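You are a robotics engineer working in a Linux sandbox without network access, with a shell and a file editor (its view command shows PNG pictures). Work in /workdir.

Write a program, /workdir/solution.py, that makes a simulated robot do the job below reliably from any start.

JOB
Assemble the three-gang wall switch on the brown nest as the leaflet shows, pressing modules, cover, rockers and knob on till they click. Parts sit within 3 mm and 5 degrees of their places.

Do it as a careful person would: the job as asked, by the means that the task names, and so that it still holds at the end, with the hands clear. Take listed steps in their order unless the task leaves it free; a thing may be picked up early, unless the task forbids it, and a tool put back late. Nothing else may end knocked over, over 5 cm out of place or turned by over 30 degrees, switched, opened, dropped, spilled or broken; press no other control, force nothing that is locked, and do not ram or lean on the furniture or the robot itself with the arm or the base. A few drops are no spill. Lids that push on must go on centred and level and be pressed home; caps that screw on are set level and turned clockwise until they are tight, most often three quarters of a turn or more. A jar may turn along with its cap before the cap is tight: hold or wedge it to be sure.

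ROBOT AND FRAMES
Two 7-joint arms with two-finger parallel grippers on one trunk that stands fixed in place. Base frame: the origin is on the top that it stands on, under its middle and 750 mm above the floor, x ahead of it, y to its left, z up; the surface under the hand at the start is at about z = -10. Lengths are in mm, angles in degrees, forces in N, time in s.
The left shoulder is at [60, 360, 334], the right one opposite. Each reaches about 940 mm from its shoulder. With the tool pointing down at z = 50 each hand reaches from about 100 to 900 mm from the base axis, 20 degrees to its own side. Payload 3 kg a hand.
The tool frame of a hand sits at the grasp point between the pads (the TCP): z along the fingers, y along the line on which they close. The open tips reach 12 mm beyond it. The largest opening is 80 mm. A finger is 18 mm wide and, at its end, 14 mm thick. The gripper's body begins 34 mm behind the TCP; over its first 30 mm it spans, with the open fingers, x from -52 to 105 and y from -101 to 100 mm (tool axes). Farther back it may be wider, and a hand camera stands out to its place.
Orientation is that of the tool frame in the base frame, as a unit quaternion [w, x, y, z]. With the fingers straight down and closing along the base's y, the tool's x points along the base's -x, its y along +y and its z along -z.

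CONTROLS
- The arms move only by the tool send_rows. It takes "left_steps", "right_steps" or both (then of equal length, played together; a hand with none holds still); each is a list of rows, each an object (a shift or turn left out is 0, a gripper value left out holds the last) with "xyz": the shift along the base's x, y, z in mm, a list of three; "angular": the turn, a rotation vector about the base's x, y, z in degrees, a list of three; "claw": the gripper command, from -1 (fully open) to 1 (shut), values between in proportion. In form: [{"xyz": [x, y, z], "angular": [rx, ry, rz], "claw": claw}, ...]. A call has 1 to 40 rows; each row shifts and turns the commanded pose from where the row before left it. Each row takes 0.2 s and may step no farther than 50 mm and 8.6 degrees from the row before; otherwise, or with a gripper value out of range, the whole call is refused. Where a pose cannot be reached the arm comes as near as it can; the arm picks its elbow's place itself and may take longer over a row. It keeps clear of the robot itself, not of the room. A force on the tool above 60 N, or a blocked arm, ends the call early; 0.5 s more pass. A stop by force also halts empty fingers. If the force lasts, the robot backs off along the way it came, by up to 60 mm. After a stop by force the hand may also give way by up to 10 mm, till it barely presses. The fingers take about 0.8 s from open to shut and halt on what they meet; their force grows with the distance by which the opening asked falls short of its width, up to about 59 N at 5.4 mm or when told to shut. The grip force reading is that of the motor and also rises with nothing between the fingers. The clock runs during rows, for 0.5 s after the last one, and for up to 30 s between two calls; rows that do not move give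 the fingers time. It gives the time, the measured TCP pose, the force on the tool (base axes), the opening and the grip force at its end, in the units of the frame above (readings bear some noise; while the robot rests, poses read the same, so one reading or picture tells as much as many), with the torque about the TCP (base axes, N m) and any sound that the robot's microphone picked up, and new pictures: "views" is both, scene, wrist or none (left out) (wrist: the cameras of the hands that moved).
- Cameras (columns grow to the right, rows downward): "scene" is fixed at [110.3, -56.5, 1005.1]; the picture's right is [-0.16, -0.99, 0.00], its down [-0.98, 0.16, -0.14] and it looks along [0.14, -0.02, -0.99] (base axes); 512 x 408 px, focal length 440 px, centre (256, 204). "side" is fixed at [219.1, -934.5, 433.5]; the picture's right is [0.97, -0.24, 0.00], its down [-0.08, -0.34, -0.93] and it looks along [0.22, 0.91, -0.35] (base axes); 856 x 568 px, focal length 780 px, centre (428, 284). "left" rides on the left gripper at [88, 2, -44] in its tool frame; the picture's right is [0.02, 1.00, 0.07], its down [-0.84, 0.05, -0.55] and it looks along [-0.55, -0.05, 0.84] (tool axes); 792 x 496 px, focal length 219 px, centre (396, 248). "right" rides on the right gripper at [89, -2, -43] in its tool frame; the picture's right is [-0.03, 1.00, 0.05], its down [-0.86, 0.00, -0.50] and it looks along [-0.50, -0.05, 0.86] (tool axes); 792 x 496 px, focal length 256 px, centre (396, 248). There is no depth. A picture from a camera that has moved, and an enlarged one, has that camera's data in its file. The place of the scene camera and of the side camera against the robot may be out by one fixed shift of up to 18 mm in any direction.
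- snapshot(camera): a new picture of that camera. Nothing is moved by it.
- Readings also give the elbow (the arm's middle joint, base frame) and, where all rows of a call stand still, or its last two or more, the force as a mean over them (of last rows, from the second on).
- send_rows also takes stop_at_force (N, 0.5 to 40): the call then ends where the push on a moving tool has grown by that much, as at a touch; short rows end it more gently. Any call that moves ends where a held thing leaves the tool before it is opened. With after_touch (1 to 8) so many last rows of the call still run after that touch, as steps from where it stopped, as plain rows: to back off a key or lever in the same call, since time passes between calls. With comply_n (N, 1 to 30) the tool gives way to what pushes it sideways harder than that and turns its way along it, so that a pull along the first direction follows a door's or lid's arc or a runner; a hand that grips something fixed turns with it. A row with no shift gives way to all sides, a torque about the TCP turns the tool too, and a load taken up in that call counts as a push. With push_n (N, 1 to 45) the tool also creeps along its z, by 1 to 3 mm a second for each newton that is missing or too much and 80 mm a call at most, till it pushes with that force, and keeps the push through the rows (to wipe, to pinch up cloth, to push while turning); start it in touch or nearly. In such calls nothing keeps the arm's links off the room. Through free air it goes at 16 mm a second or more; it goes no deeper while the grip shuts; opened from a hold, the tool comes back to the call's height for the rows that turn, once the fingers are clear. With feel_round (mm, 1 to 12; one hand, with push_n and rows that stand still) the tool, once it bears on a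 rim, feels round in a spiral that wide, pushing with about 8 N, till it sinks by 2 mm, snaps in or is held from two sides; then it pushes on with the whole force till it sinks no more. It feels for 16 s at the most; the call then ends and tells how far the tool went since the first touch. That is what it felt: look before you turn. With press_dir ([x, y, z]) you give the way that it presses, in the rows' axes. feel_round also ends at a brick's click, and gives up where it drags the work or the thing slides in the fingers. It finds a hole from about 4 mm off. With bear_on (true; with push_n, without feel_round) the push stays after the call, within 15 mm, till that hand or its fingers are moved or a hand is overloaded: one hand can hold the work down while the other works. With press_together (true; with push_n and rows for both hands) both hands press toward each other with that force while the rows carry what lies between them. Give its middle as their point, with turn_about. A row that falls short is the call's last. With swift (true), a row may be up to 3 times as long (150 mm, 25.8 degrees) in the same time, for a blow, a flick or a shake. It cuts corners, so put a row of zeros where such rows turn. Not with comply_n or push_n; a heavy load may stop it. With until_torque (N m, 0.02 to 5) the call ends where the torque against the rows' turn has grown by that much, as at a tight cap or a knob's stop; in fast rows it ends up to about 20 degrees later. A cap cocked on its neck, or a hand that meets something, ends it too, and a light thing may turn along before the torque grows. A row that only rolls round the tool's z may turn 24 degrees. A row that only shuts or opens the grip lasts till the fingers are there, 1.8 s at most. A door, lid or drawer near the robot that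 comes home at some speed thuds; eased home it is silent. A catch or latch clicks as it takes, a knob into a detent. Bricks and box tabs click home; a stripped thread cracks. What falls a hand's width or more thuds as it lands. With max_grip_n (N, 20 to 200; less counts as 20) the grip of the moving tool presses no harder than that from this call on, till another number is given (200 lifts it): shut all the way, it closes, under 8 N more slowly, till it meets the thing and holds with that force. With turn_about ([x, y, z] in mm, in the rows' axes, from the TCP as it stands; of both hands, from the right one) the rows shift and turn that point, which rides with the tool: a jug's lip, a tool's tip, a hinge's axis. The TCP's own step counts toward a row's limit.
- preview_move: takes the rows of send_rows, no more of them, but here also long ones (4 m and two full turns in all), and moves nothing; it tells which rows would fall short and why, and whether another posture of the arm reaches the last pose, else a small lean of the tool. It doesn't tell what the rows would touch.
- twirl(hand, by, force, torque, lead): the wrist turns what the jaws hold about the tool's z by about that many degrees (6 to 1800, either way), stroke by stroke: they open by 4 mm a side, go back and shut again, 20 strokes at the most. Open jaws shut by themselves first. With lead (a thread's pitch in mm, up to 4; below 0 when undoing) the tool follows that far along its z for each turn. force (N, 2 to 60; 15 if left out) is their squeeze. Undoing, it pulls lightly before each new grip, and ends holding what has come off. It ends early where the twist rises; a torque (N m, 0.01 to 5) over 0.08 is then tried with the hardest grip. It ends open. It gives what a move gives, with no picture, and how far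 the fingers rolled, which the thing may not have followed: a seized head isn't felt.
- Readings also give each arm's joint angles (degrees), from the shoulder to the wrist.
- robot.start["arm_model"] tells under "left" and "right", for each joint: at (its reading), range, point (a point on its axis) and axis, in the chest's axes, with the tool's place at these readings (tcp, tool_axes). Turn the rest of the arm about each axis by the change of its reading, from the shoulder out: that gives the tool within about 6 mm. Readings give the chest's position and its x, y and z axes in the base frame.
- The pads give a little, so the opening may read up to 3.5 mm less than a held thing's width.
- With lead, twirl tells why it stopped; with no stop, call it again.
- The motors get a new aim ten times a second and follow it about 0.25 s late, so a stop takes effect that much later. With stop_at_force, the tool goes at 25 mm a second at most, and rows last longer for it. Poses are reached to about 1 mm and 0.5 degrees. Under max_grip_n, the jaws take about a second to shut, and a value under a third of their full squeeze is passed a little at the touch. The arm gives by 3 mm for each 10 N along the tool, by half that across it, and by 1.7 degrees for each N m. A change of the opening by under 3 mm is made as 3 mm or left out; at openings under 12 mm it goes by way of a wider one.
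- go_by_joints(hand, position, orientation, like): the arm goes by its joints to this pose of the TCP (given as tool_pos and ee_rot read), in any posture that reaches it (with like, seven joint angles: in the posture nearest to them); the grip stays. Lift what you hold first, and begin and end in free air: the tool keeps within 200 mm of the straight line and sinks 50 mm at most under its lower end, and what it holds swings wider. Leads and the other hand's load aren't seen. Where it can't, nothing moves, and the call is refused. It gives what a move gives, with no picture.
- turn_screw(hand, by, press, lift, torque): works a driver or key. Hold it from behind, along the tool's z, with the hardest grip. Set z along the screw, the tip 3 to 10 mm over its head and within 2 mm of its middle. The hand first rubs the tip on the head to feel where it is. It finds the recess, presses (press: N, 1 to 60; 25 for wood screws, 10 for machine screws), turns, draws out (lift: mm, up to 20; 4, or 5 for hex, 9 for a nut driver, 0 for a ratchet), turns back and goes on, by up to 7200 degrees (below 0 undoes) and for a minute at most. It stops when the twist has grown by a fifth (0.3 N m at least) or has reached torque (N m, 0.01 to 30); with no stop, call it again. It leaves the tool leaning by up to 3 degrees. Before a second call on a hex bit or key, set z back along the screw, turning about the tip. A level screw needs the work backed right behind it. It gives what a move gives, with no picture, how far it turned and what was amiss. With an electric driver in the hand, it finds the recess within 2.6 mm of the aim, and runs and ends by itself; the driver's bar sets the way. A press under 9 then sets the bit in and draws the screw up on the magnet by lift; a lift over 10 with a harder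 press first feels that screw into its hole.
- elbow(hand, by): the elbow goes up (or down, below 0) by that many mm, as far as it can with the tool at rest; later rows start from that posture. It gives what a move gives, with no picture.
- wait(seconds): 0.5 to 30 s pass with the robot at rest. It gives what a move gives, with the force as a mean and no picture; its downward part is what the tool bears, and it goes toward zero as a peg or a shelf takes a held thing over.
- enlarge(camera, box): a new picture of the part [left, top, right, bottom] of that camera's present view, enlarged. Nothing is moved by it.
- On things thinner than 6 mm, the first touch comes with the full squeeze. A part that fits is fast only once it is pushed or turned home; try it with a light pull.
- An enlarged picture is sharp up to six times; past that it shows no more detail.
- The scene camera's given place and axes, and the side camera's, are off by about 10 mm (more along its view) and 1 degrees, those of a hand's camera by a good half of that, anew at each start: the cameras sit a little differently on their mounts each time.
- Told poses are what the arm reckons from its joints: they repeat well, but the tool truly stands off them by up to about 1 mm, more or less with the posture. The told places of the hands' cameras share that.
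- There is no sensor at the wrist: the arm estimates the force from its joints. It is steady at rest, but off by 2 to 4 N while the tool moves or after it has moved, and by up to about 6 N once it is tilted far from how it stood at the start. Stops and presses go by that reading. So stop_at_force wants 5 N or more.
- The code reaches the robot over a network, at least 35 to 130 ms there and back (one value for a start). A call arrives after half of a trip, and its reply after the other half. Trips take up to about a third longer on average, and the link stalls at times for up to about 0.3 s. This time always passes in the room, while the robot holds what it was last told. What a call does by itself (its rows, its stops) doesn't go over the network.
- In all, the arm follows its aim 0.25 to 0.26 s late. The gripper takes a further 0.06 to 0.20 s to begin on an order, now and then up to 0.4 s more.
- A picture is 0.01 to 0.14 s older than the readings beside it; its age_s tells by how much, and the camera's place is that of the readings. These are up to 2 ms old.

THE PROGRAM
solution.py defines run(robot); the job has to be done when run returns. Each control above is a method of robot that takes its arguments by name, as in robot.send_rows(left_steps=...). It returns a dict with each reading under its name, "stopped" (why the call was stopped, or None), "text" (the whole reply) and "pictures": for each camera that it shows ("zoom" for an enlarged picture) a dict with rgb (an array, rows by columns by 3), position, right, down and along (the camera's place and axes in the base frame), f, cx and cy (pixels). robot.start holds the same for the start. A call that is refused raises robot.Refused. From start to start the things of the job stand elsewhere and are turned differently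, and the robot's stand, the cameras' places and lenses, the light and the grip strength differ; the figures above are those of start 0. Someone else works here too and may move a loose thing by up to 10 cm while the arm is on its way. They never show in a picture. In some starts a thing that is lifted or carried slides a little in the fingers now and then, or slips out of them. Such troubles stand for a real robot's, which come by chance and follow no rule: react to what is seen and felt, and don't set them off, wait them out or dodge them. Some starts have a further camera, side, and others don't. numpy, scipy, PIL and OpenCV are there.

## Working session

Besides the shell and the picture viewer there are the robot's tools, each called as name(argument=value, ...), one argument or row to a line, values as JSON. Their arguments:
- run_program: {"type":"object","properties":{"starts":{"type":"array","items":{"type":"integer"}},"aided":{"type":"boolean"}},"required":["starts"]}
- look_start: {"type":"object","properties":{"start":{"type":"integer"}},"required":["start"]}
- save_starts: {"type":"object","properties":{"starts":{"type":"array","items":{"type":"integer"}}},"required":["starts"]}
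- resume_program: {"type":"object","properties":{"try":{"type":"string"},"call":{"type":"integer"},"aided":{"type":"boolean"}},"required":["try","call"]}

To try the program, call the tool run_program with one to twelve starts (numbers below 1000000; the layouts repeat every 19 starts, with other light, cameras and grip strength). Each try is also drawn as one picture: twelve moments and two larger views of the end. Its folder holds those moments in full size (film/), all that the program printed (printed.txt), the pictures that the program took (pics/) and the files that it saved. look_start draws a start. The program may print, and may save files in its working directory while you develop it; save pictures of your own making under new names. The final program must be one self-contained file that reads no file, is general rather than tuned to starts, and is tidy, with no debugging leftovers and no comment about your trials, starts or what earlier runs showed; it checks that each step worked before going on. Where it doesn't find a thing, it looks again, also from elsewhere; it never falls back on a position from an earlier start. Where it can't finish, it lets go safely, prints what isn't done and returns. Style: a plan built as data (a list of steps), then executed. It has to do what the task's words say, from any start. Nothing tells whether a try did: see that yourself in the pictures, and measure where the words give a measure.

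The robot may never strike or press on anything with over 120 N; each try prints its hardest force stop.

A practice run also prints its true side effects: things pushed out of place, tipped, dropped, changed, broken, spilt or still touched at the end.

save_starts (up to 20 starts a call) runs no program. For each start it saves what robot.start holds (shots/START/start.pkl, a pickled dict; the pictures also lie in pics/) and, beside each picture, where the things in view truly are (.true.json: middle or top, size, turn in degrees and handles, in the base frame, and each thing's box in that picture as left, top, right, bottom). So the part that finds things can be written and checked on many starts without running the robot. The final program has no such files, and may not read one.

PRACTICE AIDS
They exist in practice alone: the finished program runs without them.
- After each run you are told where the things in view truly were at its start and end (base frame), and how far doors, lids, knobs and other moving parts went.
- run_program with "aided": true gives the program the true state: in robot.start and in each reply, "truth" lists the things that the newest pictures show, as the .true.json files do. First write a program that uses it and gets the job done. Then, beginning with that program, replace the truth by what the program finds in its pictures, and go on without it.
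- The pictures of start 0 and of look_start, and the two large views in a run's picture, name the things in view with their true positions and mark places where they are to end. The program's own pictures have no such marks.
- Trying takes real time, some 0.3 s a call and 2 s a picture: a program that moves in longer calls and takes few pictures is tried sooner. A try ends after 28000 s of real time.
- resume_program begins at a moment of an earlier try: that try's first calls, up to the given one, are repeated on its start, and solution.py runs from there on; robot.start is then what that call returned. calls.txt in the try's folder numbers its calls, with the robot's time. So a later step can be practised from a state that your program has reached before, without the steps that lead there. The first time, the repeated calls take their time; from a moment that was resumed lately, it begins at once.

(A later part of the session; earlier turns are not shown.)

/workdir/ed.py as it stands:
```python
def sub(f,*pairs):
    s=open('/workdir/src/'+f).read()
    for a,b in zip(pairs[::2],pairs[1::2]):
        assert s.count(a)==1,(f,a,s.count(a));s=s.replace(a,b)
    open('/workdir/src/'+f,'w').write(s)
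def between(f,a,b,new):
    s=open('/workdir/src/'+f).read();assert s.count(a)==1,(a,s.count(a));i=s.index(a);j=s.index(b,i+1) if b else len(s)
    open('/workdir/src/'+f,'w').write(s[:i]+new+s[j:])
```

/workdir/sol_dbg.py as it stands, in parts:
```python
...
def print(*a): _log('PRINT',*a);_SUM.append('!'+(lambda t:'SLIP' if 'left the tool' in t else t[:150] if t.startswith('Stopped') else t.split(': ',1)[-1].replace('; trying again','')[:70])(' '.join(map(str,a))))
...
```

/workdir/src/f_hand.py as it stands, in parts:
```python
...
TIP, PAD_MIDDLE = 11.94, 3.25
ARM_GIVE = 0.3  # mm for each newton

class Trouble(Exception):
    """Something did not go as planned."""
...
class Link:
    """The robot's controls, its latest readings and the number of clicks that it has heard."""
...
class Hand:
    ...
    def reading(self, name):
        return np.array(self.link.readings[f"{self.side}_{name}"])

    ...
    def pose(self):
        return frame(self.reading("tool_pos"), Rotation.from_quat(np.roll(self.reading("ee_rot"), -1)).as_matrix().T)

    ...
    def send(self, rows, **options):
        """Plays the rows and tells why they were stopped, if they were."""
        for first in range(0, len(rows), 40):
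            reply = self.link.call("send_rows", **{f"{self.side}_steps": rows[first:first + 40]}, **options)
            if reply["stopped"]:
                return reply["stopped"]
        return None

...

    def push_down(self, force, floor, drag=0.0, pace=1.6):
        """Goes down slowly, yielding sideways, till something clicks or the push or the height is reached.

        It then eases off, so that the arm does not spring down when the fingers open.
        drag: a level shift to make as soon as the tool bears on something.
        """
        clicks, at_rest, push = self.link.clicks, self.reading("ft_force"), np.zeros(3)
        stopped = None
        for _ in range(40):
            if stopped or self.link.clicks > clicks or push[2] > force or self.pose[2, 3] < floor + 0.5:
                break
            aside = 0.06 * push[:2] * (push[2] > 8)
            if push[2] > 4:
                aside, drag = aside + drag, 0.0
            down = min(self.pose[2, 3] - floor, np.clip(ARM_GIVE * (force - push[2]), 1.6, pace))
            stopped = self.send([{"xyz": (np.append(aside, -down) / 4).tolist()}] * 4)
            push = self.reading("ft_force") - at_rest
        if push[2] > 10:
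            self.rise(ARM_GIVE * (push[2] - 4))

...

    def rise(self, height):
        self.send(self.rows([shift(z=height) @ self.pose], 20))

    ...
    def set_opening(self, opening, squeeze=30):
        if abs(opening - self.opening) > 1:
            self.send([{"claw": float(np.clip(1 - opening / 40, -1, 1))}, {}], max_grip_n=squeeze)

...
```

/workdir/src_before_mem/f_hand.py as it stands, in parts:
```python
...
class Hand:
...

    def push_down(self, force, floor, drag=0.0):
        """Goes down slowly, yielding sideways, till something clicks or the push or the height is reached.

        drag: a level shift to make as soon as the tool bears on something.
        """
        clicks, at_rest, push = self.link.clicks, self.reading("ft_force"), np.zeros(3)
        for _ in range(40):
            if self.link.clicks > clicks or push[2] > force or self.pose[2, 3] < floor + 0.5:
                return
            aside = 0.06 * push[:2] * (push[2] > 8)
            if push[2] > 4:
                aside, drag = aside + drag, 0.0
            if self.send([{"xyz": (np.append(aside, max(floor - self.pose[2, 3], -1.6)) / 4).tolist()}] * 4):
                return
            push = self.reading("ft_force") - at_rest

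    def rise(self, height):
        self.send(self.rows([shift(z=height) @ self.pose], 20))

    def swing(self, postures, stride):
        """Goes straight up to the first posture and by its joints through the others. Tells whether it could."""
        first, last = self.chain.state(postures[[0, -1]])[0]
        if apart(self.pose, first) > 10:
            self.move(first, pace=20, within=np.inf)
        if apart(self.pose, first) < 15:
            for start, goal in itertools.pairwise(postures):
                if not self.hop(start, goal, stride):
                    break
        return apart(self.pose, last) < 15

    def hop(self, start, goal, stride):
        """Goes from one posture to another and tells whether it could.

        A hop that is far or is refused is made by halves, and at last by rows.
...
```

```bash
cd /workdir && cat src/j_job.py; cat z_snap.py
```

```text
# ----------------------------------------------------------------------------------------------
# The job
# ----------------------------------------------------------------------------------------------

COVER_SEAT, ROCKER_SEAT, KNOB_SEAT = GRID_TOP - 3.9, GRID_TOP + 5, GRID_TOP + 10.75
RIM = 15    # a part that stops this far over its seat has not found its opening
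ROUNDS, PRESSES, STROKES = 24, 3, 14
GENTLE_PUSH, LIGHT_PUSH, FULL_PUSH = 6, 18, 49


@dataclass(frozen=True)
class Step:
    part: str
    slot: int       # -1 is left, 1 is right
    height: float   # of the part's seat over the nest's foot
    entry: float    # how far over its seat the part begins to engage
    slant: float = 5.0      # how far it may lean and still go home under a push
    hooks: bool = False     # whether it goes on with one edge first
    deep: bool = False      # whether it slides a long way through the grid
    clicks: bool = True


def make_plan(modules, caps):
    """The leaflet's steps, given the modules and the parts on them from left to right."""
    return [Step("grid frame", 0, BAR_TOP, 5, clicks=False),
            *(Step(modules[slot + 1], slot, GRID_TOP, 18.2, slant=16, deep=True) for slot in (0, 1, -1)),
            Step("cover frame", 0, COVER_SEAT, 10, hooks=True),
            *(Step(name, caps.index(name) - 1, ROCKER_SEAT, 5) for name in ("red rocker", "white rocker")),
            Step("knob", caps.index("knob") - 1, KNOB_SEAT, 9, slant=10)]


@dataclass
class Load:
    part: Thing
    hold: np.ndarray    # the tool's pose in the held part's frame
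    width: float
    origin: np.ndarray  # where the part lay


class Job:
    def __init__(self, robot):
        self.link = Link(robot)
        self.arms = Arms(self.link)
        self.bench, self.scout, self.planner = self.arms.bench, Scout(self.arms), Planner(self.arms)
        self.plan, self.load = [], None

    def get_ready(self):
        """Calibrates the cameras high over the bench, maps it and feels for the table's height."""
        for hand in self.arms.hands:
            hand.move(shift(-30, 0, 390 - hand.pose[2, 3]) @ hand.pose, within=5)
        for hand in self.arms.hands:
            for yaw in (0, 30, -30):
                hand.move(pointing(hand.shoulder + [340, 0, 46], yaw, 55), within=5)
                if hand.calibrate():
                    break
            else:
                raise Trouble(f"the {hand.side} camera does not show its fingers")
        self.arms.left.move(self.arms.left.parking, within=5)
        self.scout.survey()
        self.feel_table()

    def feel_table(self):
        bench = self.bench
        room = VOXEL * ndimage.distance_transform_edt(bench.bare)
        cost = norm(COARSE_PLACES - [350, -100]) + 10 * np.maximum(60 - room, 0)
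        spots = COARSE_PLACES.reshape(-1, 2)[np.argsort(cost, None)[:600:20]]
        poses = [pointing((*spot, bench.table + TIP + 50)) for spot in spots]
        self.arms.go_to_any(poses, np.linspace(0, 2, len(poses)))
        hand = self.arms.active
        hand.move(shift(z=-32) @ hand.pose)
        if not hand.feel_toward([shift(z=-40) @ hand.pose], 2, 6):
            raise Trouble("the table was not felt")
        bench.table = hand.pose[2, 3] - TIP - 0.4
        hand.rise(50)

    def find_things(self):
        """Finds the nest and by it the size of things, then the grid with its stand, then the other parts."""
        bench, scout = self.bench, self.scout
        nest, grid, stand = bench.nest, bench.things["grid frame"], bench.stand
        self.need(nest)
        scout.look_from(nest.middle, 230, tilts=(20, 35))
        view = scout.view(nest, apply(nest.pose, nest.shape.points), 10)
        nest.pose, _ = fit_pose([view], nest.shape, nest.pose, (6, 6, 0, 0, 0, 3, 3), 8)
        bench.size = size_of(nest.pose)
        self.need(grid)
        if grid.pose[2, 3] > bench.table + STAND_TOP / 2:
            under = shift(z=bench.table - grid.pose[2, 3]) @ grid.pose
            view = scout.view(stand, apply(under, stand.shape.points), 15)
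            stand.pose, _ = fit_pose([view], stand.shape, under, (11, 11, 0, 0, 0, 9, 0), 13)
        scout.find(*bench.things.values())

    def need(self, thing):
        for _ in range(2):
            self.scout.find(thing)
        if thing.pose is None:
            raise Trouble(f"the {thing.name} was not found")

    def seat(self, step):
        return rigid(self.bench.nest.pose @ shift(step.slot * SLOT_PITCH, 0, step.height))

    def lies_within(self, step, beside, over, turned):
        """Whether the part lies no farther than that beside its seat and over it, and is turned no more."""
        part, seat = self.bench.things[step.part], self.seat(step)
        offset = apply(inv(seat), part.pose[:3, 3])
        return (norm(offset[:2]) < beside and abs(offset[2]) < over
                and norm(turn_between(part.nearest_alike(seat, part.pose), rigid(part.pose))) < turned)

    def carry_out(self, step):
        """Brings the part to its seat and presses it home, going by what is seen and heard after each action."""
        part, presses = self.bench.things[step.part], 0
        self.link.clicks = 0
        for _ in range(ROUNDS):
            self.need(part)
            silent = step.clicks and not self.link.clicks
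            home = self.lies_within(step, 4, 3.5, 10) if self.link.clicks else self.lies_within(step, 2, 2.5, 4)
            if home and (not silent or presses == PRESSES):
                part.pose, part.seated = self.seat(step) @ grow(self.bench.size), True
                if silent:
                    print(f"The {part.name} sits in its place, but no click was heard.")
                return
            try:
                if presses < PRESSES and self.lies_within(step, 5, step.entry + 1, step.slant):
                    presses += 1
                    self.press(part, step)
                else:
                    presses = 0
                    if not self.bring(step):
                        self.make_room(part)
            except Trouble as trouble:
                print(f"{part.name}: {trouble}; trying again")
                self.let_go()
        raise Trouble(f"the {part.name} could not be fitted")

    def bring(self, step, due=True):
        """Takes the part to its seat or to where it lies handier. Tells whether a hand could get at it."""
        part = self.bench.things[step.part]
        move = self.reach_for(part, self.seat(step), due)
        if move is None:
            return False
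        self.pick(part, move)
        self.carry(move.goal)
        if move.to_seat:
            self.insert(part, step)
            self.release()
            self.inspect(part, step)
        else:
            self.measure_hold(part, self.scout.view(part, apply(self.held_pose(), part.shape.points), 10))
            self.lower(move.goal)
            rest = self.planner.settled(part, self.held_pose())
            topples = norm(turn_between(move.goal, rigid(rest))) > TOPPLE
            self.release(topples)
            part.pose = None if topples else rest
        return True

    def reach_for(self, part, seat, due):
        """Brings a hand over the part, sees that it still lies there and returns the move to make, if there is one."""
        for _ in range(4):
            move = self.planner.next_move(part, seat, due)
            if move is None:
                return None
            move.hand.set_opening(move.grip.width + 2 * PLAY)
            before = part.pose
            if not self.scout.check(part):
                move.hand.shunned.append(move.take)
                raise Trouble("it is not where it was")
            part.pose = part.nearest_alike(part.pose, before)
            if apart(rigid(before), rigid(part.pose)) < 4:
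                return replace(move, take=rigid(part.pose) @ move.grip.hold)
        raise Trouble("it cannot be measured well")

    def make_room(self, part):
        """Looks again for a part that cannot be gripped and, if it truly lies so, lays a neighbour aside."""
        before, part.pose = part.middle, None
        self.scout.find(part)
        if part.pose is None or norm(part.middle - before) > 6:
            return
        gaps = {name: norm(thing.middle - before) - thing.shape.radius for name, thing in self.bench.things.items()
                if thing.pose is not None and not thing.seated and thing is not part}
        near = [step for step in self.plan if gaps.get(step.part, np.inf) < 120]
        if not any(self.bring(step, due=False) for step in sorted(near, key=lambda step: gaps[step.part])):
            raise Trouble("no hand can grip it where it lies")

    def pick(self, part, move):
        hand, back = move.hand, move.grip.back
        gate = move.take @ back
        up = ([0, 0, 1] - gate[2, 1] * gate[:3, 1]) / (1 - gate[2, 1] ** 2)  # along the pads, per mm of height
        over = shift(*up * (apply(part.pose, part.shape.points)[:, 2].max() + TIP + 6 - gate[2, 3])) @ gate
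        hand.move(over)
        hand.line_up(over, [(0, 0, 0)], 0.5)
        touched = hand.feel_toward([shift(*up * (gate[2, 3] - hand.pose[2, 3])) @ hand.pose @ inv(back)], 2.5, 7)
        short = (hand.pose - move.take)[:3, 3]
        if touched and short[2] > max(move.grip.bite - 0.5, 2) or norm(short[:2]) > 2.5:
            hand.shunned.append(move.take)
            hand.move(over, within=np.inf)
            raise Trouble("the fingers did not get around it")
        hand.set_opening(0)
        hold = move.grip.hold @ shift(*apply(inv(move.take), hand.pose[:3, 3]) * [1, 0, 1])
        hand.move(hand.pose @ back, pace=10, within=np.inf)
        if not -3.5 < hand.opening - move.grip.width < 3.5:
            raise Trouble(f"the fingers closed to {hand.opening:.0f} mm instead of {move.grip.width:.0f}")
        self.load = Load(part, hold, hand.opening, rigid(part.pose))
        part.pose = None

    def held_pose(self):
        return self.arms.active.pose @ inv(self.load.hold) @ grow(self.bench.size)

    def carry(self, goal):
        part, hold, size = self.load.part, self.load.hold, self.bench.size
        hover = hover_height(part, goal, size, self.bench.relief(floor=UNSEEN))
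        if not self.arms.go(self.arms.active, goal @ hold, hover, [load_points(part, hold, size)]):
            raise Trouble("there is no way to carry it")

    def measure_hold(self, part, view):
        """Sees how the part sits in the fingers."""
        hand, hold = self.arms.active, self.load.hold
        tool, held = view.pose @ inv(hand.mount), inv(hold) @ grow(self.bench.size)
        change, quality = align([(view, part.shape, lambda by: tool @ nudge(np.eye(4), by) @ held)],
                                (7, 0.4, 7, 3, 12, 2, 0), 9)
        held = nudge(np.eye(4), change) @ held
        if quality < 0.35 or hand.opening < self.load.width - 3 or not colours_fit(view, part.shape, tool @ held):
            raise Trouble("it does not show in the fingers")
        self.load.hold = inv(part.nearest_alike(rigid(held), inv(hold)))

    def aim(self, part, step, aside):
        """Lines the held part up over its seat, or so far aside of it, by views that show both.

        Returns the seat and how far over it the part must be let go for the fingers to stay clear.
        """
        hand = self.arms.active
        for look in range(5):
            view = self.scout.view_of_work(part, self.held_pose())
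            self.measure_hold(part, view)
            self.scout.follow_work(view)
            seat = part.nearest_alike(self.seat(step) @ shift(aside), self.held_pose())
            gap = release_gaps((seat @ self.load.hold)[None], self.load.width, self.bench.relief())[0]
            if gap > part.drop + 1.5:
                raise Trouble("it has slid in the fingers")
            over = shift(z=max(step.entry * self.bench.size, gap) + 2.5) @ seat @ self.load.hold
            if look and apart(over, hand.pose) < 1.5:
                break
            hand.move(shift(z=max(hand.pose[2, 3] - over[2, 3], 0)) @ over, pace=10)
            if hand.feel_toward([over], 4, 8):
                hand.rise(6)
        hand.line_up(over, apply(inv(self.load.hold), 0.7 * part.shape.points * [1, 1, 0]), 0.25)
        return seat, gap

    def insert(self, part, step):
        """Sets the held part in as deep as the fingers allow; aims anew if it comes down askew or on a rim."""
        hand, asides = self.arms.active, (0, 1.8, -1.8)
        may_wedge = step.deep and self.load.width < 30  # it pivots in a grip across its width
        for _ in range(4):
            seat, gap = self.aim(part, step, asides[0])
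            if step.hooks:
                self.hook_on(shift(z=step.entry * self.bench.size) @ seat)
            floor = (seat @ self.load.hold)[2, 3] + gap - step.hooks
            hand.push_down(GENTLE_PUSH if may_wedge else LIGHT_PUSH, floor)
            if not self.link.clicks and hand.pose[2, 3] > floor + 2.5:
                self.measure_hold(part, self.scout.view_of_work(part, self.held_pose()))
            miss = (self.held_pose() - seat)[:3, 3]
            centred = norm(miss[:2]) < 2.5
            if self.link.clicks or centred and miss[2] < RIM:
                return
            asides = np.roll(asides, int(centred))
            hand.rise(15)
        raise Trouble("it does not go in")

    def hook_on(self, level):
        """Dips the held frame's far edge behind the modules and draws it against them, so the near edge clears them."""
        hold = self.load.hold
        far = -np.copysign(1, hold[1, 3])
        dipped = shift(y=-far * WINDOW / 2) @ turn(x=-far * 4) @ shift(y=far * WINDOW / 2)
        stages = (shift(0, 1.5 * far, 2.5), shift(y=1.5 * far) @ dipped, shift(y=-1.8 * far) @ dipped,
                  shift(0, -1.5 * far, -2))
        self.arms.active.feel_toward([level @ stage @ hold for stage in stages], 0.8, 14)

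    def lower(self, goal):
        """Lowers the held part straight down till it touches or is level with its goal."""
        hand = self.arms.active
        hand.feel_toward([shift(z=(goal @ self.load.hold)[2, 3] - hand.pose[2, 3]) @ hand.pose], 2, 9)

    def release(self, topples=False):
        hand, part = self.arms.active, self.load.part
        part.settle(self.held_pose())
        hand.set_opening(self.load.width + (20 if topples else 2 * PLAY))
        self.load = None
        if topples:
            hand.feel_toward(retreat(hand.pose, self.bench.table), 4, 12)
        hand.rise(30)

    def inspect(self, part, step):
        """Sees how the part lies on its seat; forgets its pose if it is not there."""
        seat = part.nearest_alike(self.seat(step) @ grow(self.bench.size), part.pose)
        view = self.scout.view_of_work(part, shift(z=3) @ seat)
        level = [fit_pose([view], part.shape, seat, (2, 2, 4, 0, 0, 2, 0), 4)]
        askew = [fit_pose([view], part.shape, pose, (3, 3, 6, 8, 8, 3, 0), 6)
                 for pose in (seat, shift(z=step.entry / 2) @ seat, part.pose)]
        quality, pose = better(*(best_of(fit[::-1] for fit in fits if colours_fit(view, part.shape, fit[0]))
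                                 for fits in (level, askew)))
        part.pose = pose if quality > 0.4 else None
        self.scout.follow_work(view)

    def press(self, part, step):
        """Sets the fingertips on the part, draws it straight and presses harder and harder till it clicks."""
        bench, seat = self.bench, self.seat(step)
        others, alone = bench.relief(part), bench.relief_of(part.shape, seat @ grow(bench.size))
        options = []
        for (rank, push), yaw, side in itertools.product(enumerate(part.pushes), (0, 180), (-1, 1)):
            fingers = finger_points(push.opening * bench.size)
            tool = seat @ pointing((side * push.offset, 0, 0), push.yaw + yaw)
            tool = shift(z=-alone.headroom(apply(tool, fingers), 0)) @ tool
            if others.headroom(apply(tool, fingers), 0) > 0.3:
                options.append((tool, push.opening * bench.size, 2 * rank))
        tools, openings, ranks = zip(*options)
        index = self.arms.go_to_any(tools, np.array(ranks), step.entry + 16)
        hand, tool = self.arms.active, tools[index]
        hand.set_opening(openings[index])
        tips = apply(tool, [0, 0, TIP])
        amiss = apply(rigid(part.nearest_alike(part.pose, seat)) @ inv(seat), tips) - tips
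        over = shift(z=7) @ shift(*amiss) @ tool
        hand.feel_toward([over], 4, 6)
        hand.line_up(over, [(0, 0, 0)], 0.6)
        clicks, force = self.link.clicks, FULL_PUSH if step.clicks and not step.deep else LIGHT_PUSH
        hand.push_down(force, tool[2, 3] - 4, -1.3 * amiss[:2])
        if step.deep and self.link.clicks == clicks:
            hand.rise(15)
            self.inch_home(seat)
        self.arms.active.rise(tool[2, 3] + 43 - self.arms.active.pose[2, 3])
        self.inspect(part, step)

    def inch_home(self, seat):
        """Works a stiff module home by its ends, in short strokes that end with the fingertips on the grid.

        Under a free push, the hand would fall with the module as that gives way, and land hard.
        """
        attitudes = np.array(list(itertools.product((0, 180), (0, 10, -10))))
        tools = [seat @ pointing((0, 0, 0), yaw, tilt) @ shift(z=-TIP) for yaw, tilt in attitudes]
        tool = tools[self.arms.go_to_any(tools, np.abs(attitudes[:, 1]) / 2, 34)]
        hand, clicks = self.arms.active, self.link.clicks
        hand.set_opening(FLANGE * self.bench.size + 2 * PLAY)
        for height in (20, 3):
            hand.feel_toward([shift(z=height) @ tool], 4, 7)
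            hand.line_up(tool, [(0, 0, 0)], 0.6)
        hand.push_down(GENTLE_PUSH, tool[2, 3] - 4)
        for _ in range(STROKES):
            if self.link.clicks == clicks and abs(hand.pose[2, 3] - tool[2, 3]) < 3.2:
                hand.inch_down(FULL_PUSH)

    def put_back(self):
        """Sets the held part down where it came from, or else on a free spot."""
        bench, hand, part, origin = self.bench, self.arms.active, self.load.part, self.load.origin
        goals = [origin] + [rigid(part.shape.resting(origin @ grow(bench.size), spot, bench.table))
                            for spot in bench.free_spots(part, 4)]
        for goal in goals:
            with suppress(Trouble):
                if hand.holds():
                    self.carry(goal)
                break
        if hand.holds():
            self.lower(goal)
            self.release()

    def let_go(self):
        """Puts back what the hand still holds, and takes the fingers clear."""
        hand = self.arms.active
        if self.load is not None:
            hand.rise(15)
            self.put_back()
        if self.load is not None:
            self.load.part.last_place, self.load = hand.pose[:3, 3], None
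        if hand.pose[2, 3] < self.bench.table + 110:
            hand.set_opening(hand.opening + PLAY)
            hand.rise(20)


def run(robot):
    job = Job(robot)
    try:
        job.get_ready()
        job.plan = make_plan(*job.scout.read_leaflet())
        job.find_things()
        for step in job.plan:
            job.carry_out(step)
    except Trouble as trouble:
        left = [name for name, thing in job.bench.things.items() if thing.pinches and not thing.seated]
        print(f"Stopped because {trouble}. Not fitted: {', '.join(left)}.")
        with suppress(Trouble):
            job.let_go()
    with suppress(Trouble):
        job.arms.park()


def run(robot):
    robot.start['pictures']=robot.snapshot(camera='right')['pictures']
    link=Link(robot);h=Hand(link,'right');base=h.pose.copy();h.set_opening(52);out=[]
    h.push_down(6,base[2,3]-16);g=h.pose[2,3];print('down %.1f'%(base[2,3]-g))
    call=link.call
    def c(*a,**k):
        r=call(*a,**k);s=k['right_steps'][0]
        if s.get('claw')==1 or len(k['right_steps'])==4: out.append('%.1f/%.0f'%(h.pose[2,3]-g,r['right_ft_force'][2])+(r.get('heard') or '')+('STOP' if r['stopped'] else ''))
        return r
    link.call=c
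    for _ in range(16):
        out.clear();h.inch_down(49);print(*out,'w%.0f'%h.opening)
        if link.clicks: break
    print((h.pose-base)[:2,3].round(1));h.rise(60)
```

```bash
cd /workdir && python3 - <<'E'
from ed import *
between('f_hand.py', '    def push_down(self', '    def rise(self', '''    def push_down(self, force, floor, drag=0.0):
        """Goes down slowly, yielding sideways, till something clicks or the push or the height is reached.

        It then eases off, so that the arm does not spring down when the fingers open.
        drag: a level shift to make as soon as the tool bears on something.
        """
        clicks, at_rest, push = self.link.clicks, self.reading("ft_force"), np.zeros(3)
        stopped = None
        for _ in range(40):
            if stopped or self.link.clicks > clicks or push[2] > force or self.pose[2, 3] < floor + 0.5:
                break
            aside = 0.06 * push[:2] * (push[2] > 8)
            if push[2] > 4:
                aside, drag = aside + drag, 0.0
            down = min(self.pose[2, 3] - floor, 1.6)
            stopped = self.send([{"xyz": (np.append(aside, -down) / 4).tolist()}] * 4)
            push = self.reading("ft_force") - at_rest
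        if push[2] > 10:
            self.rise(ARM_GIVE * (push[2] - 4))

    def inch_down(self, force, ground):
        """Grips a part with the hand a hair over the height at which its fingertips land, and pushes it that far."""
        opening = self.opening
        for _ in range(20):
            gap = self.pose[2, 3] - ground
            if 0.5 < gap < 1.5:
                self.set_opening(0, squeeze=50)
                self.push_down(force, ground - 0.3)
                self.set_opening(opening)
                return
            self.rise((1 - gap) / 2 + ARM_GIVE * max(self.reading("ft_force")[2] - 6, 0))

''')
sub('f_hand.py','ARM_GIVE = 0.3 ','ARM_GIVE = 0.2 ')
E
cat ed.py; grep -n "def rise" -B16 -A3 src/f_hand.py
cat > z_snap.py <<'E'


def run(robot):
    robot.start['pictures']=robot.snapshot(camera='right')['pictures']
    link=Link(robot);h=Hand(link,'right');base=h.pose.copy();h.set_opening(52);out=[]
    h.push_down(6,base[2,3]-16);g=h.pose[2,3];print('down %.1f'%(base[2,3]-g))
    call=link.call
    def c(*a,**k):
        r=call(*a,**k);s=k['right_steps'][0]
        t='G' if s.get('claw')==1 else 'O' if 'claw' in s else '' if len(k['right_steps'])==4 else '^'
        out.append(t+'%.1f/%.0f'%(h.pose[2,3]-g,r['right_ft_force'][2])+(r.get('heard') or '')+('STOP' if r['stopped'] else ''))
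        return r
    link.call=c
    for _ in range(14):
        out.clear();h.inch_down(49,g);print(*out,'w%.0f'%h.opening)
        if link.clicks: break
    print((h.pose-base)[:2,3].round(1));h.rise(60)
E
cat src/*.py z_snap.py > solution.py
```

```text
def sub(f,*pairs):
    s=open('/workdir/src/'+f).read()
    for a,b in zip(pairs[::2],pairs[1::2]):
        assert s.count(a)==1,(f,a,s.count(a));s=s.replace(a,b)
    open('/workdir/src/'+f,'w').write(s)
def between(f,a,b,new):
    s=open('/workdir/src/'+f).read();assert s.count(a)==1,(a,s.count(a));i=s.index(a);j=s.index(b,i+1) if b else len(s)
    open('/workdir/src/'+f,'w').write(s[:i]+new+s[j:])
145-            push = self.reading("ft_force") - at_rest
146-        if push[2] > 10:
147-            self.rise(ARM_GIVE * (push[2] - 4))
148-
149-    def inch_down(self, force, ground):
150-        """Grips a part with the hand a hair over the height at which its fingertips land, and pushes it that far."""
151-        opening = self.opening
152-        for _ in range(20):
153-            gap = self.pose[2, 3] - ground
154-            if 0.5 < gap < 1.5:
155-                self.set_opening(0, squeeze=50)
156-                self.push_down(force, ground - 0.3)
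157-                self.set_opening(opening)
158-                return
159-            self.rise((1 - gap) / 2 + ARM_GIVE * max(self.reading("ft_force")[2] - 6, 0))
160-
161:    def rise(self, height):
162-        self.send(self.rows([shift(z=height) @ self.pose], 20))
163-
164-    def swing(self, postures, stride):
```

resume_program(
  try="runs/083_start361007",
  call=187,
)

```text
start 361007: the program ran to its end; ended at 366 s after 108 calls; force stops 0; side effects: none; picture: runs/097_start361007/film.png
truly, at the start (base frame, mm): grid frame middle [284.0, 61.0, 13.0], turned -96.0 degrees; light switch module middle [420.0, -28.0, 9.0], turned 10.0 degrees; dimmer module middle [332.0, -298.0, 9.0], turned -157.0 degrees; heater switch module middle [220.0, -386.0, 9.0], turned -112.0 degrees; cover frame middle [416.0, 76.0, 4.0], turned -65.0 degrees; white rocker middle [239.0, -259.0, 3.0], turned -86.0 degrees; red rocker middle [296.0, -445.0, 3.0], turned 115.0 degrees; dimmer knob middle [151.0, -204.0, 5.0], turned 14.0 degrees; switch leaflet middle [615.0, -136.0, 140.0], turned -94.0 degrees; boxed wall switch middle [564.0, -558.0, 91.0], turned -145.0 degrees; boxed wall switch middle [565.0, -559.0, 54.0], turned -148.0 degrees; boxed wall switch middle [566.0, -561.0, 17.0], turned -151.0 degrees
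truly, at the end (base frame, mm): grid frame middle [326.0, -114.0, 34.0], turned -96.0 degrees; light switch module middle [420.0, -28.0, 9.0], turned 10.0 degrees; dimmer module middle [325.0, -114.0, 38.0], turned 84.0 degrees; heater switch module middle [220.0, -386.0, 9.0], turned -112.0 degrees; cover frame middle [416.0, 76.0, 4.0], turned -65.0 degrees; white rocker middle [239.0, -259.0, 3.0], turned -86.0 degrees; red rocker middle [296.0, -445.0, 3.0], turned 115.0 degrees; dimmer knob middle [151.0, -204.0, 5.0], turned 14.0 degrees; switch leaflet middle [615.0, -136.0, 140.0], turned -94.0 degrees
down 12.1
^0.0/8 ^0.0/4 ^0.0/0 ^0.0/-0 ^1.0/-2 G1.0/-1 1.0/3 1.0/7 1.0/16 0.9/17 0.0/21 ^0.0/6 O0.1/-1 w52
^0.0/3 ^0.0/3 ^-0.1/-0 ^-0.1/-0 ^0.8/-1 G0.8/-1 0.9/3 0.9/7 0.9/11 0.8/19 0.8/23 0.7/25 0.0/27 ^-0.1/1 O0.2/8 w52
^0.2/5 ^0.2/4 ^0.2/-0 ^0.2/-1 ^0.2/-1 ^0.9/-1 G1.1/-1 1.1/3 1.2/11 1.2/14 1.2/22 1.2/26 0.0/29 ^0.0/11 O0.0/-1 w52
^-0.1/8 ^-0.1/8 ^0.1/-0 ^0.1/0 ^1.0/-0 G0.6/-0 0.6/4 0.6/3 0.2/7 O0.2/-1 w51
^-0.2/4 ^0.1/1 ^0.1/-2 ^0.1/-2 ^0.9/-2 G0.9/-2 0.9/2 0.9/5 0.9/14 0.8/17 -0.1/19 ^-0.1/7 O0.0/-1 w51
^-0.1/3 ^-0.1/3 ^0.0/-2 ^0.0/-2 ^1.0/-2 G0.9/-2 0.8/2 0.8/6 0.8/11 0.7/18 0.7/18 0.5/20 0.0/25 ^0.0/7 O0.0/-1 w51
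^0.0/2 ^0.0/2 ^0.0/-1 ^0.0/-0 ^0.7/-1 G0.9/-2 0.8/-0 0.8/4 0.7/14 0.7/14 0.6/17 0.5/21 0.0/25snap ^0.0/6 O0.0/-1 w51
[-0.7 -2.1]
```

resume_program(
  try="runs/083_start95010",
  call=241,
)

```text
start 95010: the program ran to its end; ended at 632 s after 245 calls; force stops 0; side effects: none; picture: runs/098_start95010/film.png
truly, at the start (base frame, mm): grid frame middle [261.0, 87.0, 8.0], turned -92.0 degrees; heater switch module middle [406.0, -258.0, 4.0], turned -28.0 degrees; dimmer module middle [288.0, -179.0, 4.0], turned 41.0 degrees; light switch module middle [241.0, -71.0, 4.0], turned 96.0 degrees; cover frame middle [168.0, 20.0, -1.0], turned -130.0 degrees; white rocker middle [366.0, -421.0, -2.0], turned 62.0 degrees; red rocker middle [290.0, -350.0, -2.0], turned -8.0 degrees; dimmer knob middle [121.0, -151.0, 0.0], turned -142.0 degrees; switch leaflet middle [568.0, -142.0, 132.0], turned -96.0 degrees; boxed wall switch middle [642.0, -512.0, 90.0], turned -148.0 degrees; boxed wall switch middle [643.0, -514.0, 51.0], turned -151.0 degrees; boxed wall switch middle [644.0, -515.0, 13.0], turned -154.0 degrees; switch bench bin middle [600.0, 278.0, 24.0], turned -89.0 degrees
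truly, at the end (base frame, mm): grid frame middle [313.0, -85.0, 29.0], turned -92.0 degrees; heater switch module middle [406.0, -258.0, 4.0], turned -28.0 degrees; dimmer module middle [311.0, -84.0, 41.0], turned 88.0 degrees; light switch module middle [241.0, -71.0, 4.0], turned 96.0 degrees; cover frame middle [168.0, 20.0, -1.0], turned -130.0 degrees; white rocker middle [366.0, -421.0, -2.0], turned 62.0 degrees; red rocker middle [290.0, -350.0, -2.0], turned -8.0 degrees; dimmer knob middle [121.0, -151.0, 0.0], turned -142.0 degrees; switch leaflet middle [568.0, -142.0, 132.0], turned -96.0 degrees
down 16.4
^0.0/0 ^0.9/0 G0.9/0 0.4/2 0.4/4 -0.4/5 O0.4/0 w52
^-1.1/0 ^-0.3/-0 ^-0.2/-0 ^0.8/-0 G0.7/-0 0.3/2 0.0/4 O-1.2/0 w52
^-0.4/0 ^0.8/0 G0.8/0 0.3/2 0.1/3 O-0.8/0 w52
^0.1/-0 ^0.1/-0 ^0.1/-0 ^1.0/-0 G1.0/3 0.6/4 0.5/5 0.5/9 0.5/12 0.2/14 0.2/16 0.1/16 ^0.1/10 O0.0/1 w52
^-1.4/3 ^-0.4/1 ^-0.3/2 ^0.6/1 G0.5/2 0.5/2 0.5/6 0.5/10 0.4/13 0.4/11 0.3/15 0.3/22 0.2/22 0.2/22 0.2/20 0.1/29 ^0.2/12 O0.2/1 w52
^-1.5/2 ^-0.3/1 ^-0.3/1 ^0.6/0 G0.3/3 0.3/2 0.3/5 0.2/10 0.2/10 0.2/16 0.2/15 0.1/15 ^0.1/10 O0.1/0 w52
^-1.2/4 ^-0.3/-1 ^-0.2/-1 ^0.5/-1 ^0.5/-1 ^0.5/-1 ^1.5/-1 ^1.5/-1 ^0.5/-0 ^0.6/-0 G1.6/2 1.4/7 1.4/11 1.3/17 1.2/20 0.5/24 0.3/28 0.3/31 0.2/30 0.1/35 ^0.1/12 O0.1/-0 w52
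^-1.5/6 ^-1.5/4 ^-1.4/0 ^0.3/0 ^0.3/0 ^1.1/0 G0.8/2 0.7/4 0.7/7 0.7/10 0.6/10 0.6/14 0.5/17 0.5/20 0.5/20 0.4/24 0.3/28 0.2/27 0.2/31 0.2/32 0.0/29 ^0.0/19 O0.0/0 w52
^-1.5/10 ^-1.5/4 ^-0.9/1 ^-0.2/1 ^0.5/1 ^0.5/1 ^0.5/1 ^0.5/1 ^1.7/1 ^0.9/0 G0.9/0 0.9/3 0.9/6 0.8/9 0.7/16 0.7/16 0.6/18 0.5/22 0.4/26 0.5/26 0.3/30 0.3/33 0.3/34 0.1/37 ^0.1/17 O0.0/0 w52
^-1.3/8 ^-1.3/4 ^-1.3/0 ^-0.3/-0 ^-0.3/-0 ^0.7/0 G0.6/0 0.6/0 0.6/2 0.6/7 0.5/8 0.5/9 0.4/12 0.3/16 0.2/19 0.2/19 0.2/20 0.2/23 0.2/24 0.1/23 ^0.1/12 O0.0/-1 w52
^-1.5/5 ^-1.5/4 ^-1.4/-0 ^0.1/-1 ^1.4/-1 G1.3/-1 1.2/5 1.2/8 1.1/14 1.0/18 0.9/21 0.0/23 ^0.0/10 O-0.1/-1 w52
^-1.2/5 ^-1.2/4 ^-1.1/-0 ^-0.3/-1 ^0.9/-1 G0.7/-0 0.7/3 0.7/3 0.7/5 0.6/9 0.6/13 0.5/15 0.4/13 0.4/18 0.2/21 0.2/21 0.1/22 ^0.0/10 O0.0/-1 w52
^-1.3/9 ^-1.3/2 ^-0.3/1 ^-0.3/1 ^0.5/1 ^0.5/1 ^1.6/1 ^1.4/0 G1.3/0 1.0/5 1.0/8 1.0/11 0.9/16 0.6/18 0.5/22 0.5/22 0.2/25 0.2/25 0.1/29 ^0.1/11 O0.0/-0 w52
^-1.4/5 ^-1.4/3 ^-1.4/0 ^0.4/0 ^0.4/0 ^1.2/-1 G1.7/1 1.2/6 1.1/8 1.1/11 1.0/14 0.7/20 0.6/21 0.5/24 0.3/23 0.1/26 ^0.1/12 O0.0/0 w52
[-3.6 -4.9]
```

```bash
cd /workdir && python3 - <<'E'
from ed import *
between('f_hand.py', '    def inch_down(self', '    def rise(self', '''    def inch_down(self, force, ground):
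        """Grips a part with the hand a hair over the height at which its fingertips land, and pushes it that far."""
        for _ in range(20):
            gap = self.pose[2, 3] - ground
            if 0.7 < gap < 1.8:
                break
            self.rise((1.25 - gap) / 2 + ARM_GIVE * max(self.reading("ft_force")[2] - 4, 0))
        else:
            raise Trouble("the fingertips do not come to rest over the grid")
        opening, at_rest, push = self.opening, self.reading("ft_force")[2], 0.0
        stopped = self.set_opening(0, squeeze=50)
        for _ in range(12):
            if stopped or push > force or self.pose[2, 3] < ground + 0.25:
                break
            down = np.clip(ARM_GIVE * (force - push), 1.2, 3)
            stopped = self.send([{"xyz": [0, 0, -down / 3]}] * 3)
            push = self.reading("ft_force")[2] - at_rest
        self.ease_off(push)
        self.set_opening(opening)

    def ease_off(self, push):
        """Takes most of a push back, so that the arm does not spring down when the fingers open."""
        if push > 10:
            self.rise(ARM_GIVE * (push - 4))

''')
sub('f_hand.py','''        if push[2] > 10:
            self.rise(ARM_GIVE * (push[2] - 4))
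''','''        self.ease_off(push[2])
''','''        It then eases off, so that the arm does not spring down when the fingers open.
''','', 'stopped = self.set_opening(0, squeeze=50)\n','self.set_opening(0, squeeze=50)\n',
'opening, at_rest, push = self.opening, self.reading("ft_force")[2], 0.0','opening, at_rest, push, stopped = self.opening, self.reading("ft_force")[2], 0.0, None')
E
sed -i 's/base\[2,3\]-16/base[2,3]-22/; s/len(k\[.right_steps.\])==4/len(k["right_steps"])==3/' z_snap.py
cat src/*.py z_snap.py > solution.py; python3 -m py_compile solution.py && echo ok
```

```text
ok
```

resume_program(
  try="runs/083_start95010",
  call=241,
)

```text
start 95010: the program ran to its end; ended at 515 s after 166 calls; force stops 1, the hardest at 82 N; side effects: none; picture: runs/099_start95010/film.png
truly, at the start (base frame, mm): grid frame middle [261.0, 87.0, 8.0], turned -92.0 degrees; heater switch module middle [406.0, -258.0, 4.0], turned -28.0 degrees; dimmer module middle [288.0, -179.0, 4.0], turned 41.0 degrees; light switch module middle [241.0, -71.0, 4.0], turned 96.0 degrees; cover frame middle [168.0, 20.0, -1.0], turned -130.0 degrees; white rocker middle [366.0, -421.0, -2.0], turned 62.0 degrees; red rocker middle [290.0, -350.0, -2.0], turned -8.0 degrees; dimmer knob middle [121.0, -151.0, 0.0], turned -142.0 degrees; switch leaflet middle [568.0, -142.0, 132.0], turned -96.0 degrees; boxed wall switch middle [642.0, -512.0, 90.0], turned -148.0 degrees; boxed wall switch middle [643.0, -514.0, 51.0], turned -151.0 degrees; boxed wall switch middle [644.0, -515.0, 13.0], turned -154.0 degrees; switch bench bin middle [600.0, 278.0, 24.0], turned -89.0 degrees
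truly, at the end (base frame, mm): grid frame middle [314.0, -85.0, 29.0], turned -93.0 degrees; heater switch module middle [406.0, -258.0, 4.0], turned -28.0 degrees; dimmer module middle [313.0, -85.0, 41.0], turned 87.0 degrees; light switch module middle [241.0, -71.0, 4.0], turned 96.0 degrees; cover frame middle [168.0, 20.0, -1.0], turned -130.0 degrees; white rocker middle [366.0, -421.0, -2.0], turned 62.0 degrees; red rocker middle [290.0, -350.0, -2.0], turned -8.0 degrees; dimmer knob middle [121.0, -151.0, 0.0], turned -142.0 degrees; switch leaflet middle [568.0, -142.0, 132.0], turned -96.0 degrees
down 17.9
^0.1/1 ^0.1/1 ^1.1/0 G1.1/-0 0.4/7 0.3/18 0.3/26 0.3/36 0.3/47 0.3/42 1.1/0STOP O0.3/1 w52
^0.3/0 ^1.0/0 G1.0/3 0.7/11 0.6/21 0.1/34 ^0.1/8 O0.2/-0 w52
^0.2/6 ^0.2/4 ^0.2/4 ^0.3/-0 ^1.1/-0 G0.9/2 0.7/12 0.5/21 0.3/28 0.1/46 ^0.1/11 O0.2/-0 w52
^0.2/12 ^0.2/5 ^0.2/1 ^0.9/0 G0.9/3 0.6/10 0.5/21 0.1/30 ^0.1/12 O0.2/2 w52
^0.2/12 ^0.2/4 ^0.2/1 ^0.2/0 ^1.2/0 G0.8/2 0.6/11 0.5/18 0.1/28 ^0.1/10 O0.2/1 w52
^0.1/9 ^0.1/4 ^0.1/4 ^0.1/0 ^1.1/0 G0.8/2 0.7/12 0.5/21 0.1/28 ^0.1/13 O0.2/1 w52
^0.1/11 ^0.1/4 ^0.1/4 ^0.1/1 ^1.1/0 G0.8/2 0.6/11 0.3/20 0.1/25 ^0.1/12 O0.1/1 w52
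^0.1/16 ^0.1/6 ^0.4/2 ^0.2/2 ^1.2/1 G1.1/2 0.9/12 0.9/18 0.2/30 ^0.2/14 O0.2/0 w52
^0.1/7 ^0.1/7 ^0.1/0 ^0.1/0 ^1.0/-0 G1.0/2 0.8/7 0.7/18 0.2/31 ^0.2/9 O0.3/-0 w52
^0.1/8 ^0.1/4 ^0.2/0 ^0.2/0 ^1.1/0 G1.1/3 0.8/11 0.6/20 0.0/29 ^0.0/10 O0.1/1 w52
^0.1/13 ^0.1/1 ^0.1/1 ^1.0/0 G0.9/2 0.6/11 0.6/18 0.0/27 ^0.0/14 O0.1/2 w52
^0.2/14 ^0.2/5 ^0.2/2 ^1.0/1 G0.8/2 0.5/10 0.4/18 0.1/28 ^0.1/16 O0.2/1 w52
^0.0/11 ^0.0/5 ^0.2/1 ^0.2/1 ^1.2/-0 G0.8/2 0.7/11 0.4/24 0.4/33 0.4/39 0.4/44 0.4/49 ^0.4/18 O0.6/0 w52
^0.1/18 ^0.2/8 ^0.2/5 ^0.2/2 ^0.2/2 ^1.2/2 G0.6/3 0.1/10 O0.2/0 w52
[-1.6  0.4]
```

View /workdir/runs/099_start95010/film.png

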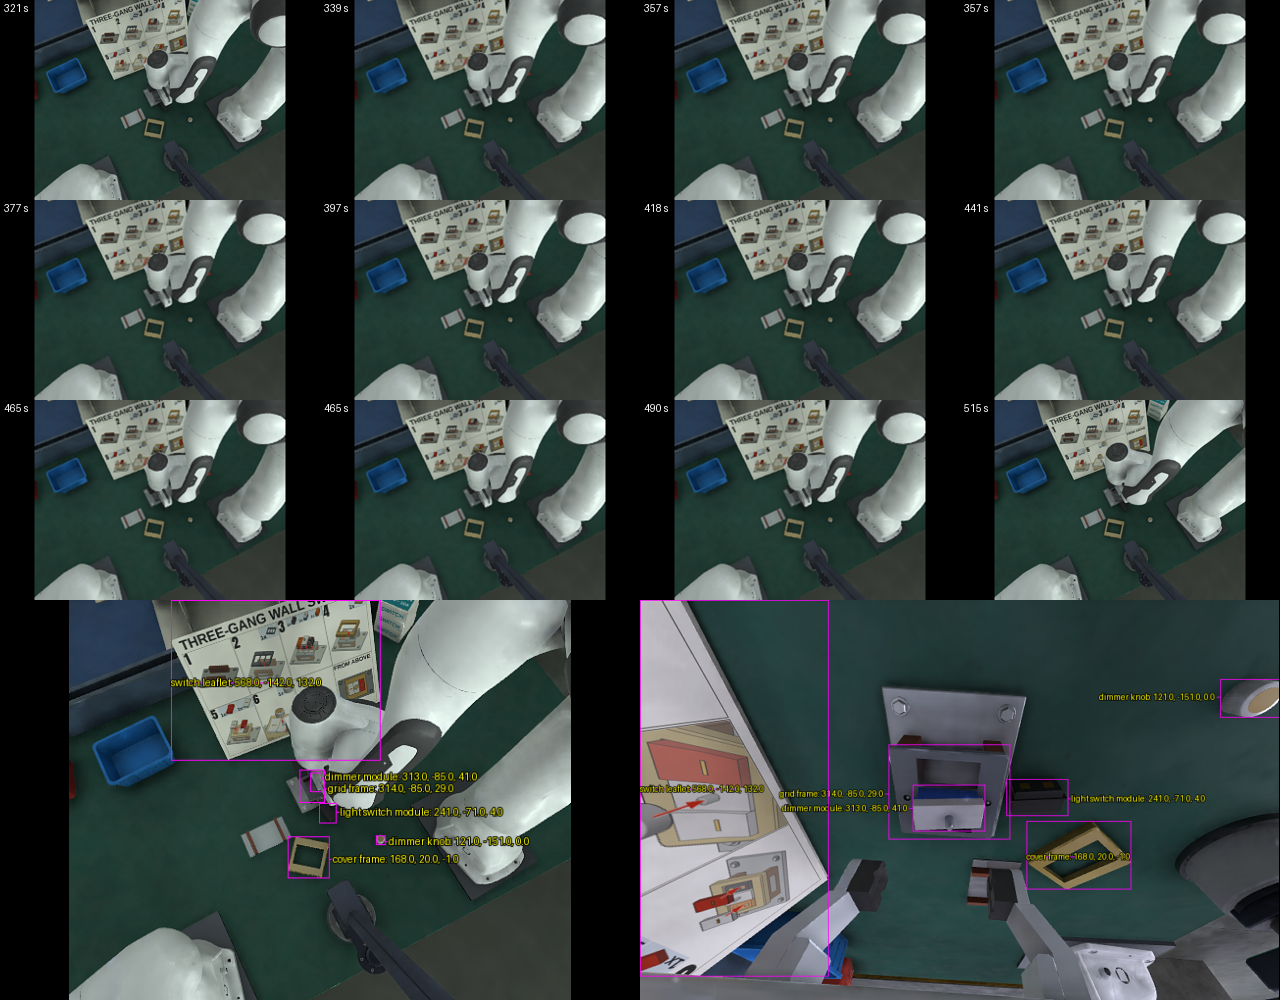

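```bash
cd /workdir && grep -n "FLANGE\|^DIMMER\|^SWITCH\|^FINGER\|^GRID\|def module\|PLAY" src/*.py | head -30; sed -n '/^FINGER/,+12p' src/b_shapes.py; sed -n '/def switch_module/,+22p' src/b_shapes.py; grep -n "" runs/083_start95010/debug.txt | sed -n '/ 23[0-9] /,+3p' | head -5; sed -n 236,262p runs/083_start95010/calls.txt | cut -c1-200
```

```text
src/b_shapes.py:6:BAR_TOP, GRID_TOP, SLOT_PITCH, STAND_TOP, WINDOW, FLANGE = 33.4, 38.2, 22.9, 12.0, 48.85, 47.8
src/b_shapes.py:50:def module_solids(colour):
src/b_shapes.py:52:            Convex(block(22.35, FLANGE, 0, 1.7), colour)]
src/b_shapes.py:62:    return Shape(module_solids("blue") + [Convex(block(22.3, FLANGE, 1.7, 9.3), "white"),
src/b_shapes.py:96:FINGER = finger_shape()
src/b_shapes.py:175:    def module(name, shape, badge, top, width, rests, pushes):
src/h_plan.py:133:PLAY, LOOK_HEIGHT, AWKWARD = 3.0, 38, 6
src/h_plan.py:164:        fingers = np.vstack([finger_points(width), finger_points(width + 2 * PLAY)])
src/h_plan.py:173:            beside = np.column_stack([own[:, 0], np.abs(own[:, 1]) - width / 2 - PLAY, own[:, 2]])
src/h_plan.py:183:    fingers = np.vstack([finger_points(width + 2), finger_points(width + 2 * PLAY)])
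src/j_job.py:161:            move.hand.set_opening(move.grip.width + 2 * PLAY)
src/j_job.py:284:        hand.set_opening(self.load.width + (20 if topples else 2 * PLAY))
src/j_job.py:339:        hand.set_opening(FLANGE * self.bench.size + 2 * PLAY)
src/j_job.py:371:            hand.set_opening(hand.opening + PLAY)
FINGER = finger_shape()
KNUCKLE = Shape([box((-11, 11), (2, 27), (-37, -24))])
PALM_BOXES = (((-20, 20), (-101, 101), (-45, -34)), ((-30, 30), (-102, 102), (-100, -45)),
              ((-52, -26), (-13, 13), (-92, -48)))
PALM = Shape([box(*spans) for spans in PALM_BOXES])
CAMERA_BOXES = (((72, 105), (-20, 20), (-87, -55)), ((35, 66), (-7, 7), (-110, -79)))
HAND_POINTS = np.vstack([*map(skin, PALM_BOXES + CAMERA_BOXES), *(circle(96, z) for z in range(-260, -99, 32))])
EASEL = Shape([Convex(outline(424, 196, 0, at=(0, 96)) + outline(424, 8, 5, at=(0, 3))
                      + outline(424, 10, 266, at=(0, 154)))])
ARM_PLATE = Shape([Convex(block(258, 196, -25, 0, at=(-31, 0)), "grey")])
ARM_BASE = Shape([Convex(rod(130, -25, 400)),
                  Convex(circle(146, 0) + outline(60, 185, 0, at=(-125, 0)) + circle(130, 140)
                         + outline(60, 120, 100, at=(-125, 0)))])
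220: 230 352M     go_b r 0  t221 [487.9, -228.7, 239.2] F [-0.2, 0.0, -0.4] w 45.6 q [  9 -10  12 145 -20  45  55]  
221: 231 352M     go_b r 0  t222 [494.6, -225.0, 290.3] F [0.2, -0.3, -1.4] w 45.6 q [ 14 -13   7 140 -14  54  59]  
222: 232 352M     go_b r 0  t223 [490.5, -217.0, 343.5] F [-0.4, -1.0, 0.5] w 45.6 q [ 17 -16   4 135  -7  62  63]  
223: 233 352M     go_b r 0  t224 [479.0, -205.5, 398.4] F [-0.7, -0.5, -0.7] w 45.6 q [ 17 -20   3 130   1  70  66]  
224: 234 352M     go_b r 0  t225 [492.1, -150.6, 367.8] F [0.3, -0.7, 0.4] w 45.6 q [ 23 -13   2 128   1  65  55]  
236 315.7 s preview_move
237 316.7 s send_rows
238 318.4 s send_rows
239 319.3 s send_rows
240 321.1 s send_rows
241 322.8 s send_rows
242 324.3 s send_rows
243 325.7 s send_rows
244 327.4 s send_rows
245 328.8 s send_rows
246 330.3 s send_rows
247 331.7 s send_rows
248 333.1 s send_rows
249 334.6 s send_rows
250 336.0 s send_rows
251 337.5 s send_rows
252 338.9 s send_rows
253 340.3 s send_rows
254 341.8 s send_rows
255 343.2 s send_rows
256 344.0 s send_rows
257 345.7 s send_rows
258 347.2 s send_rows
259 347.3 s enlarge
260 357.3 s send_rows
261 359.7 s go_by_joints
262 359.9 s preview_move
```

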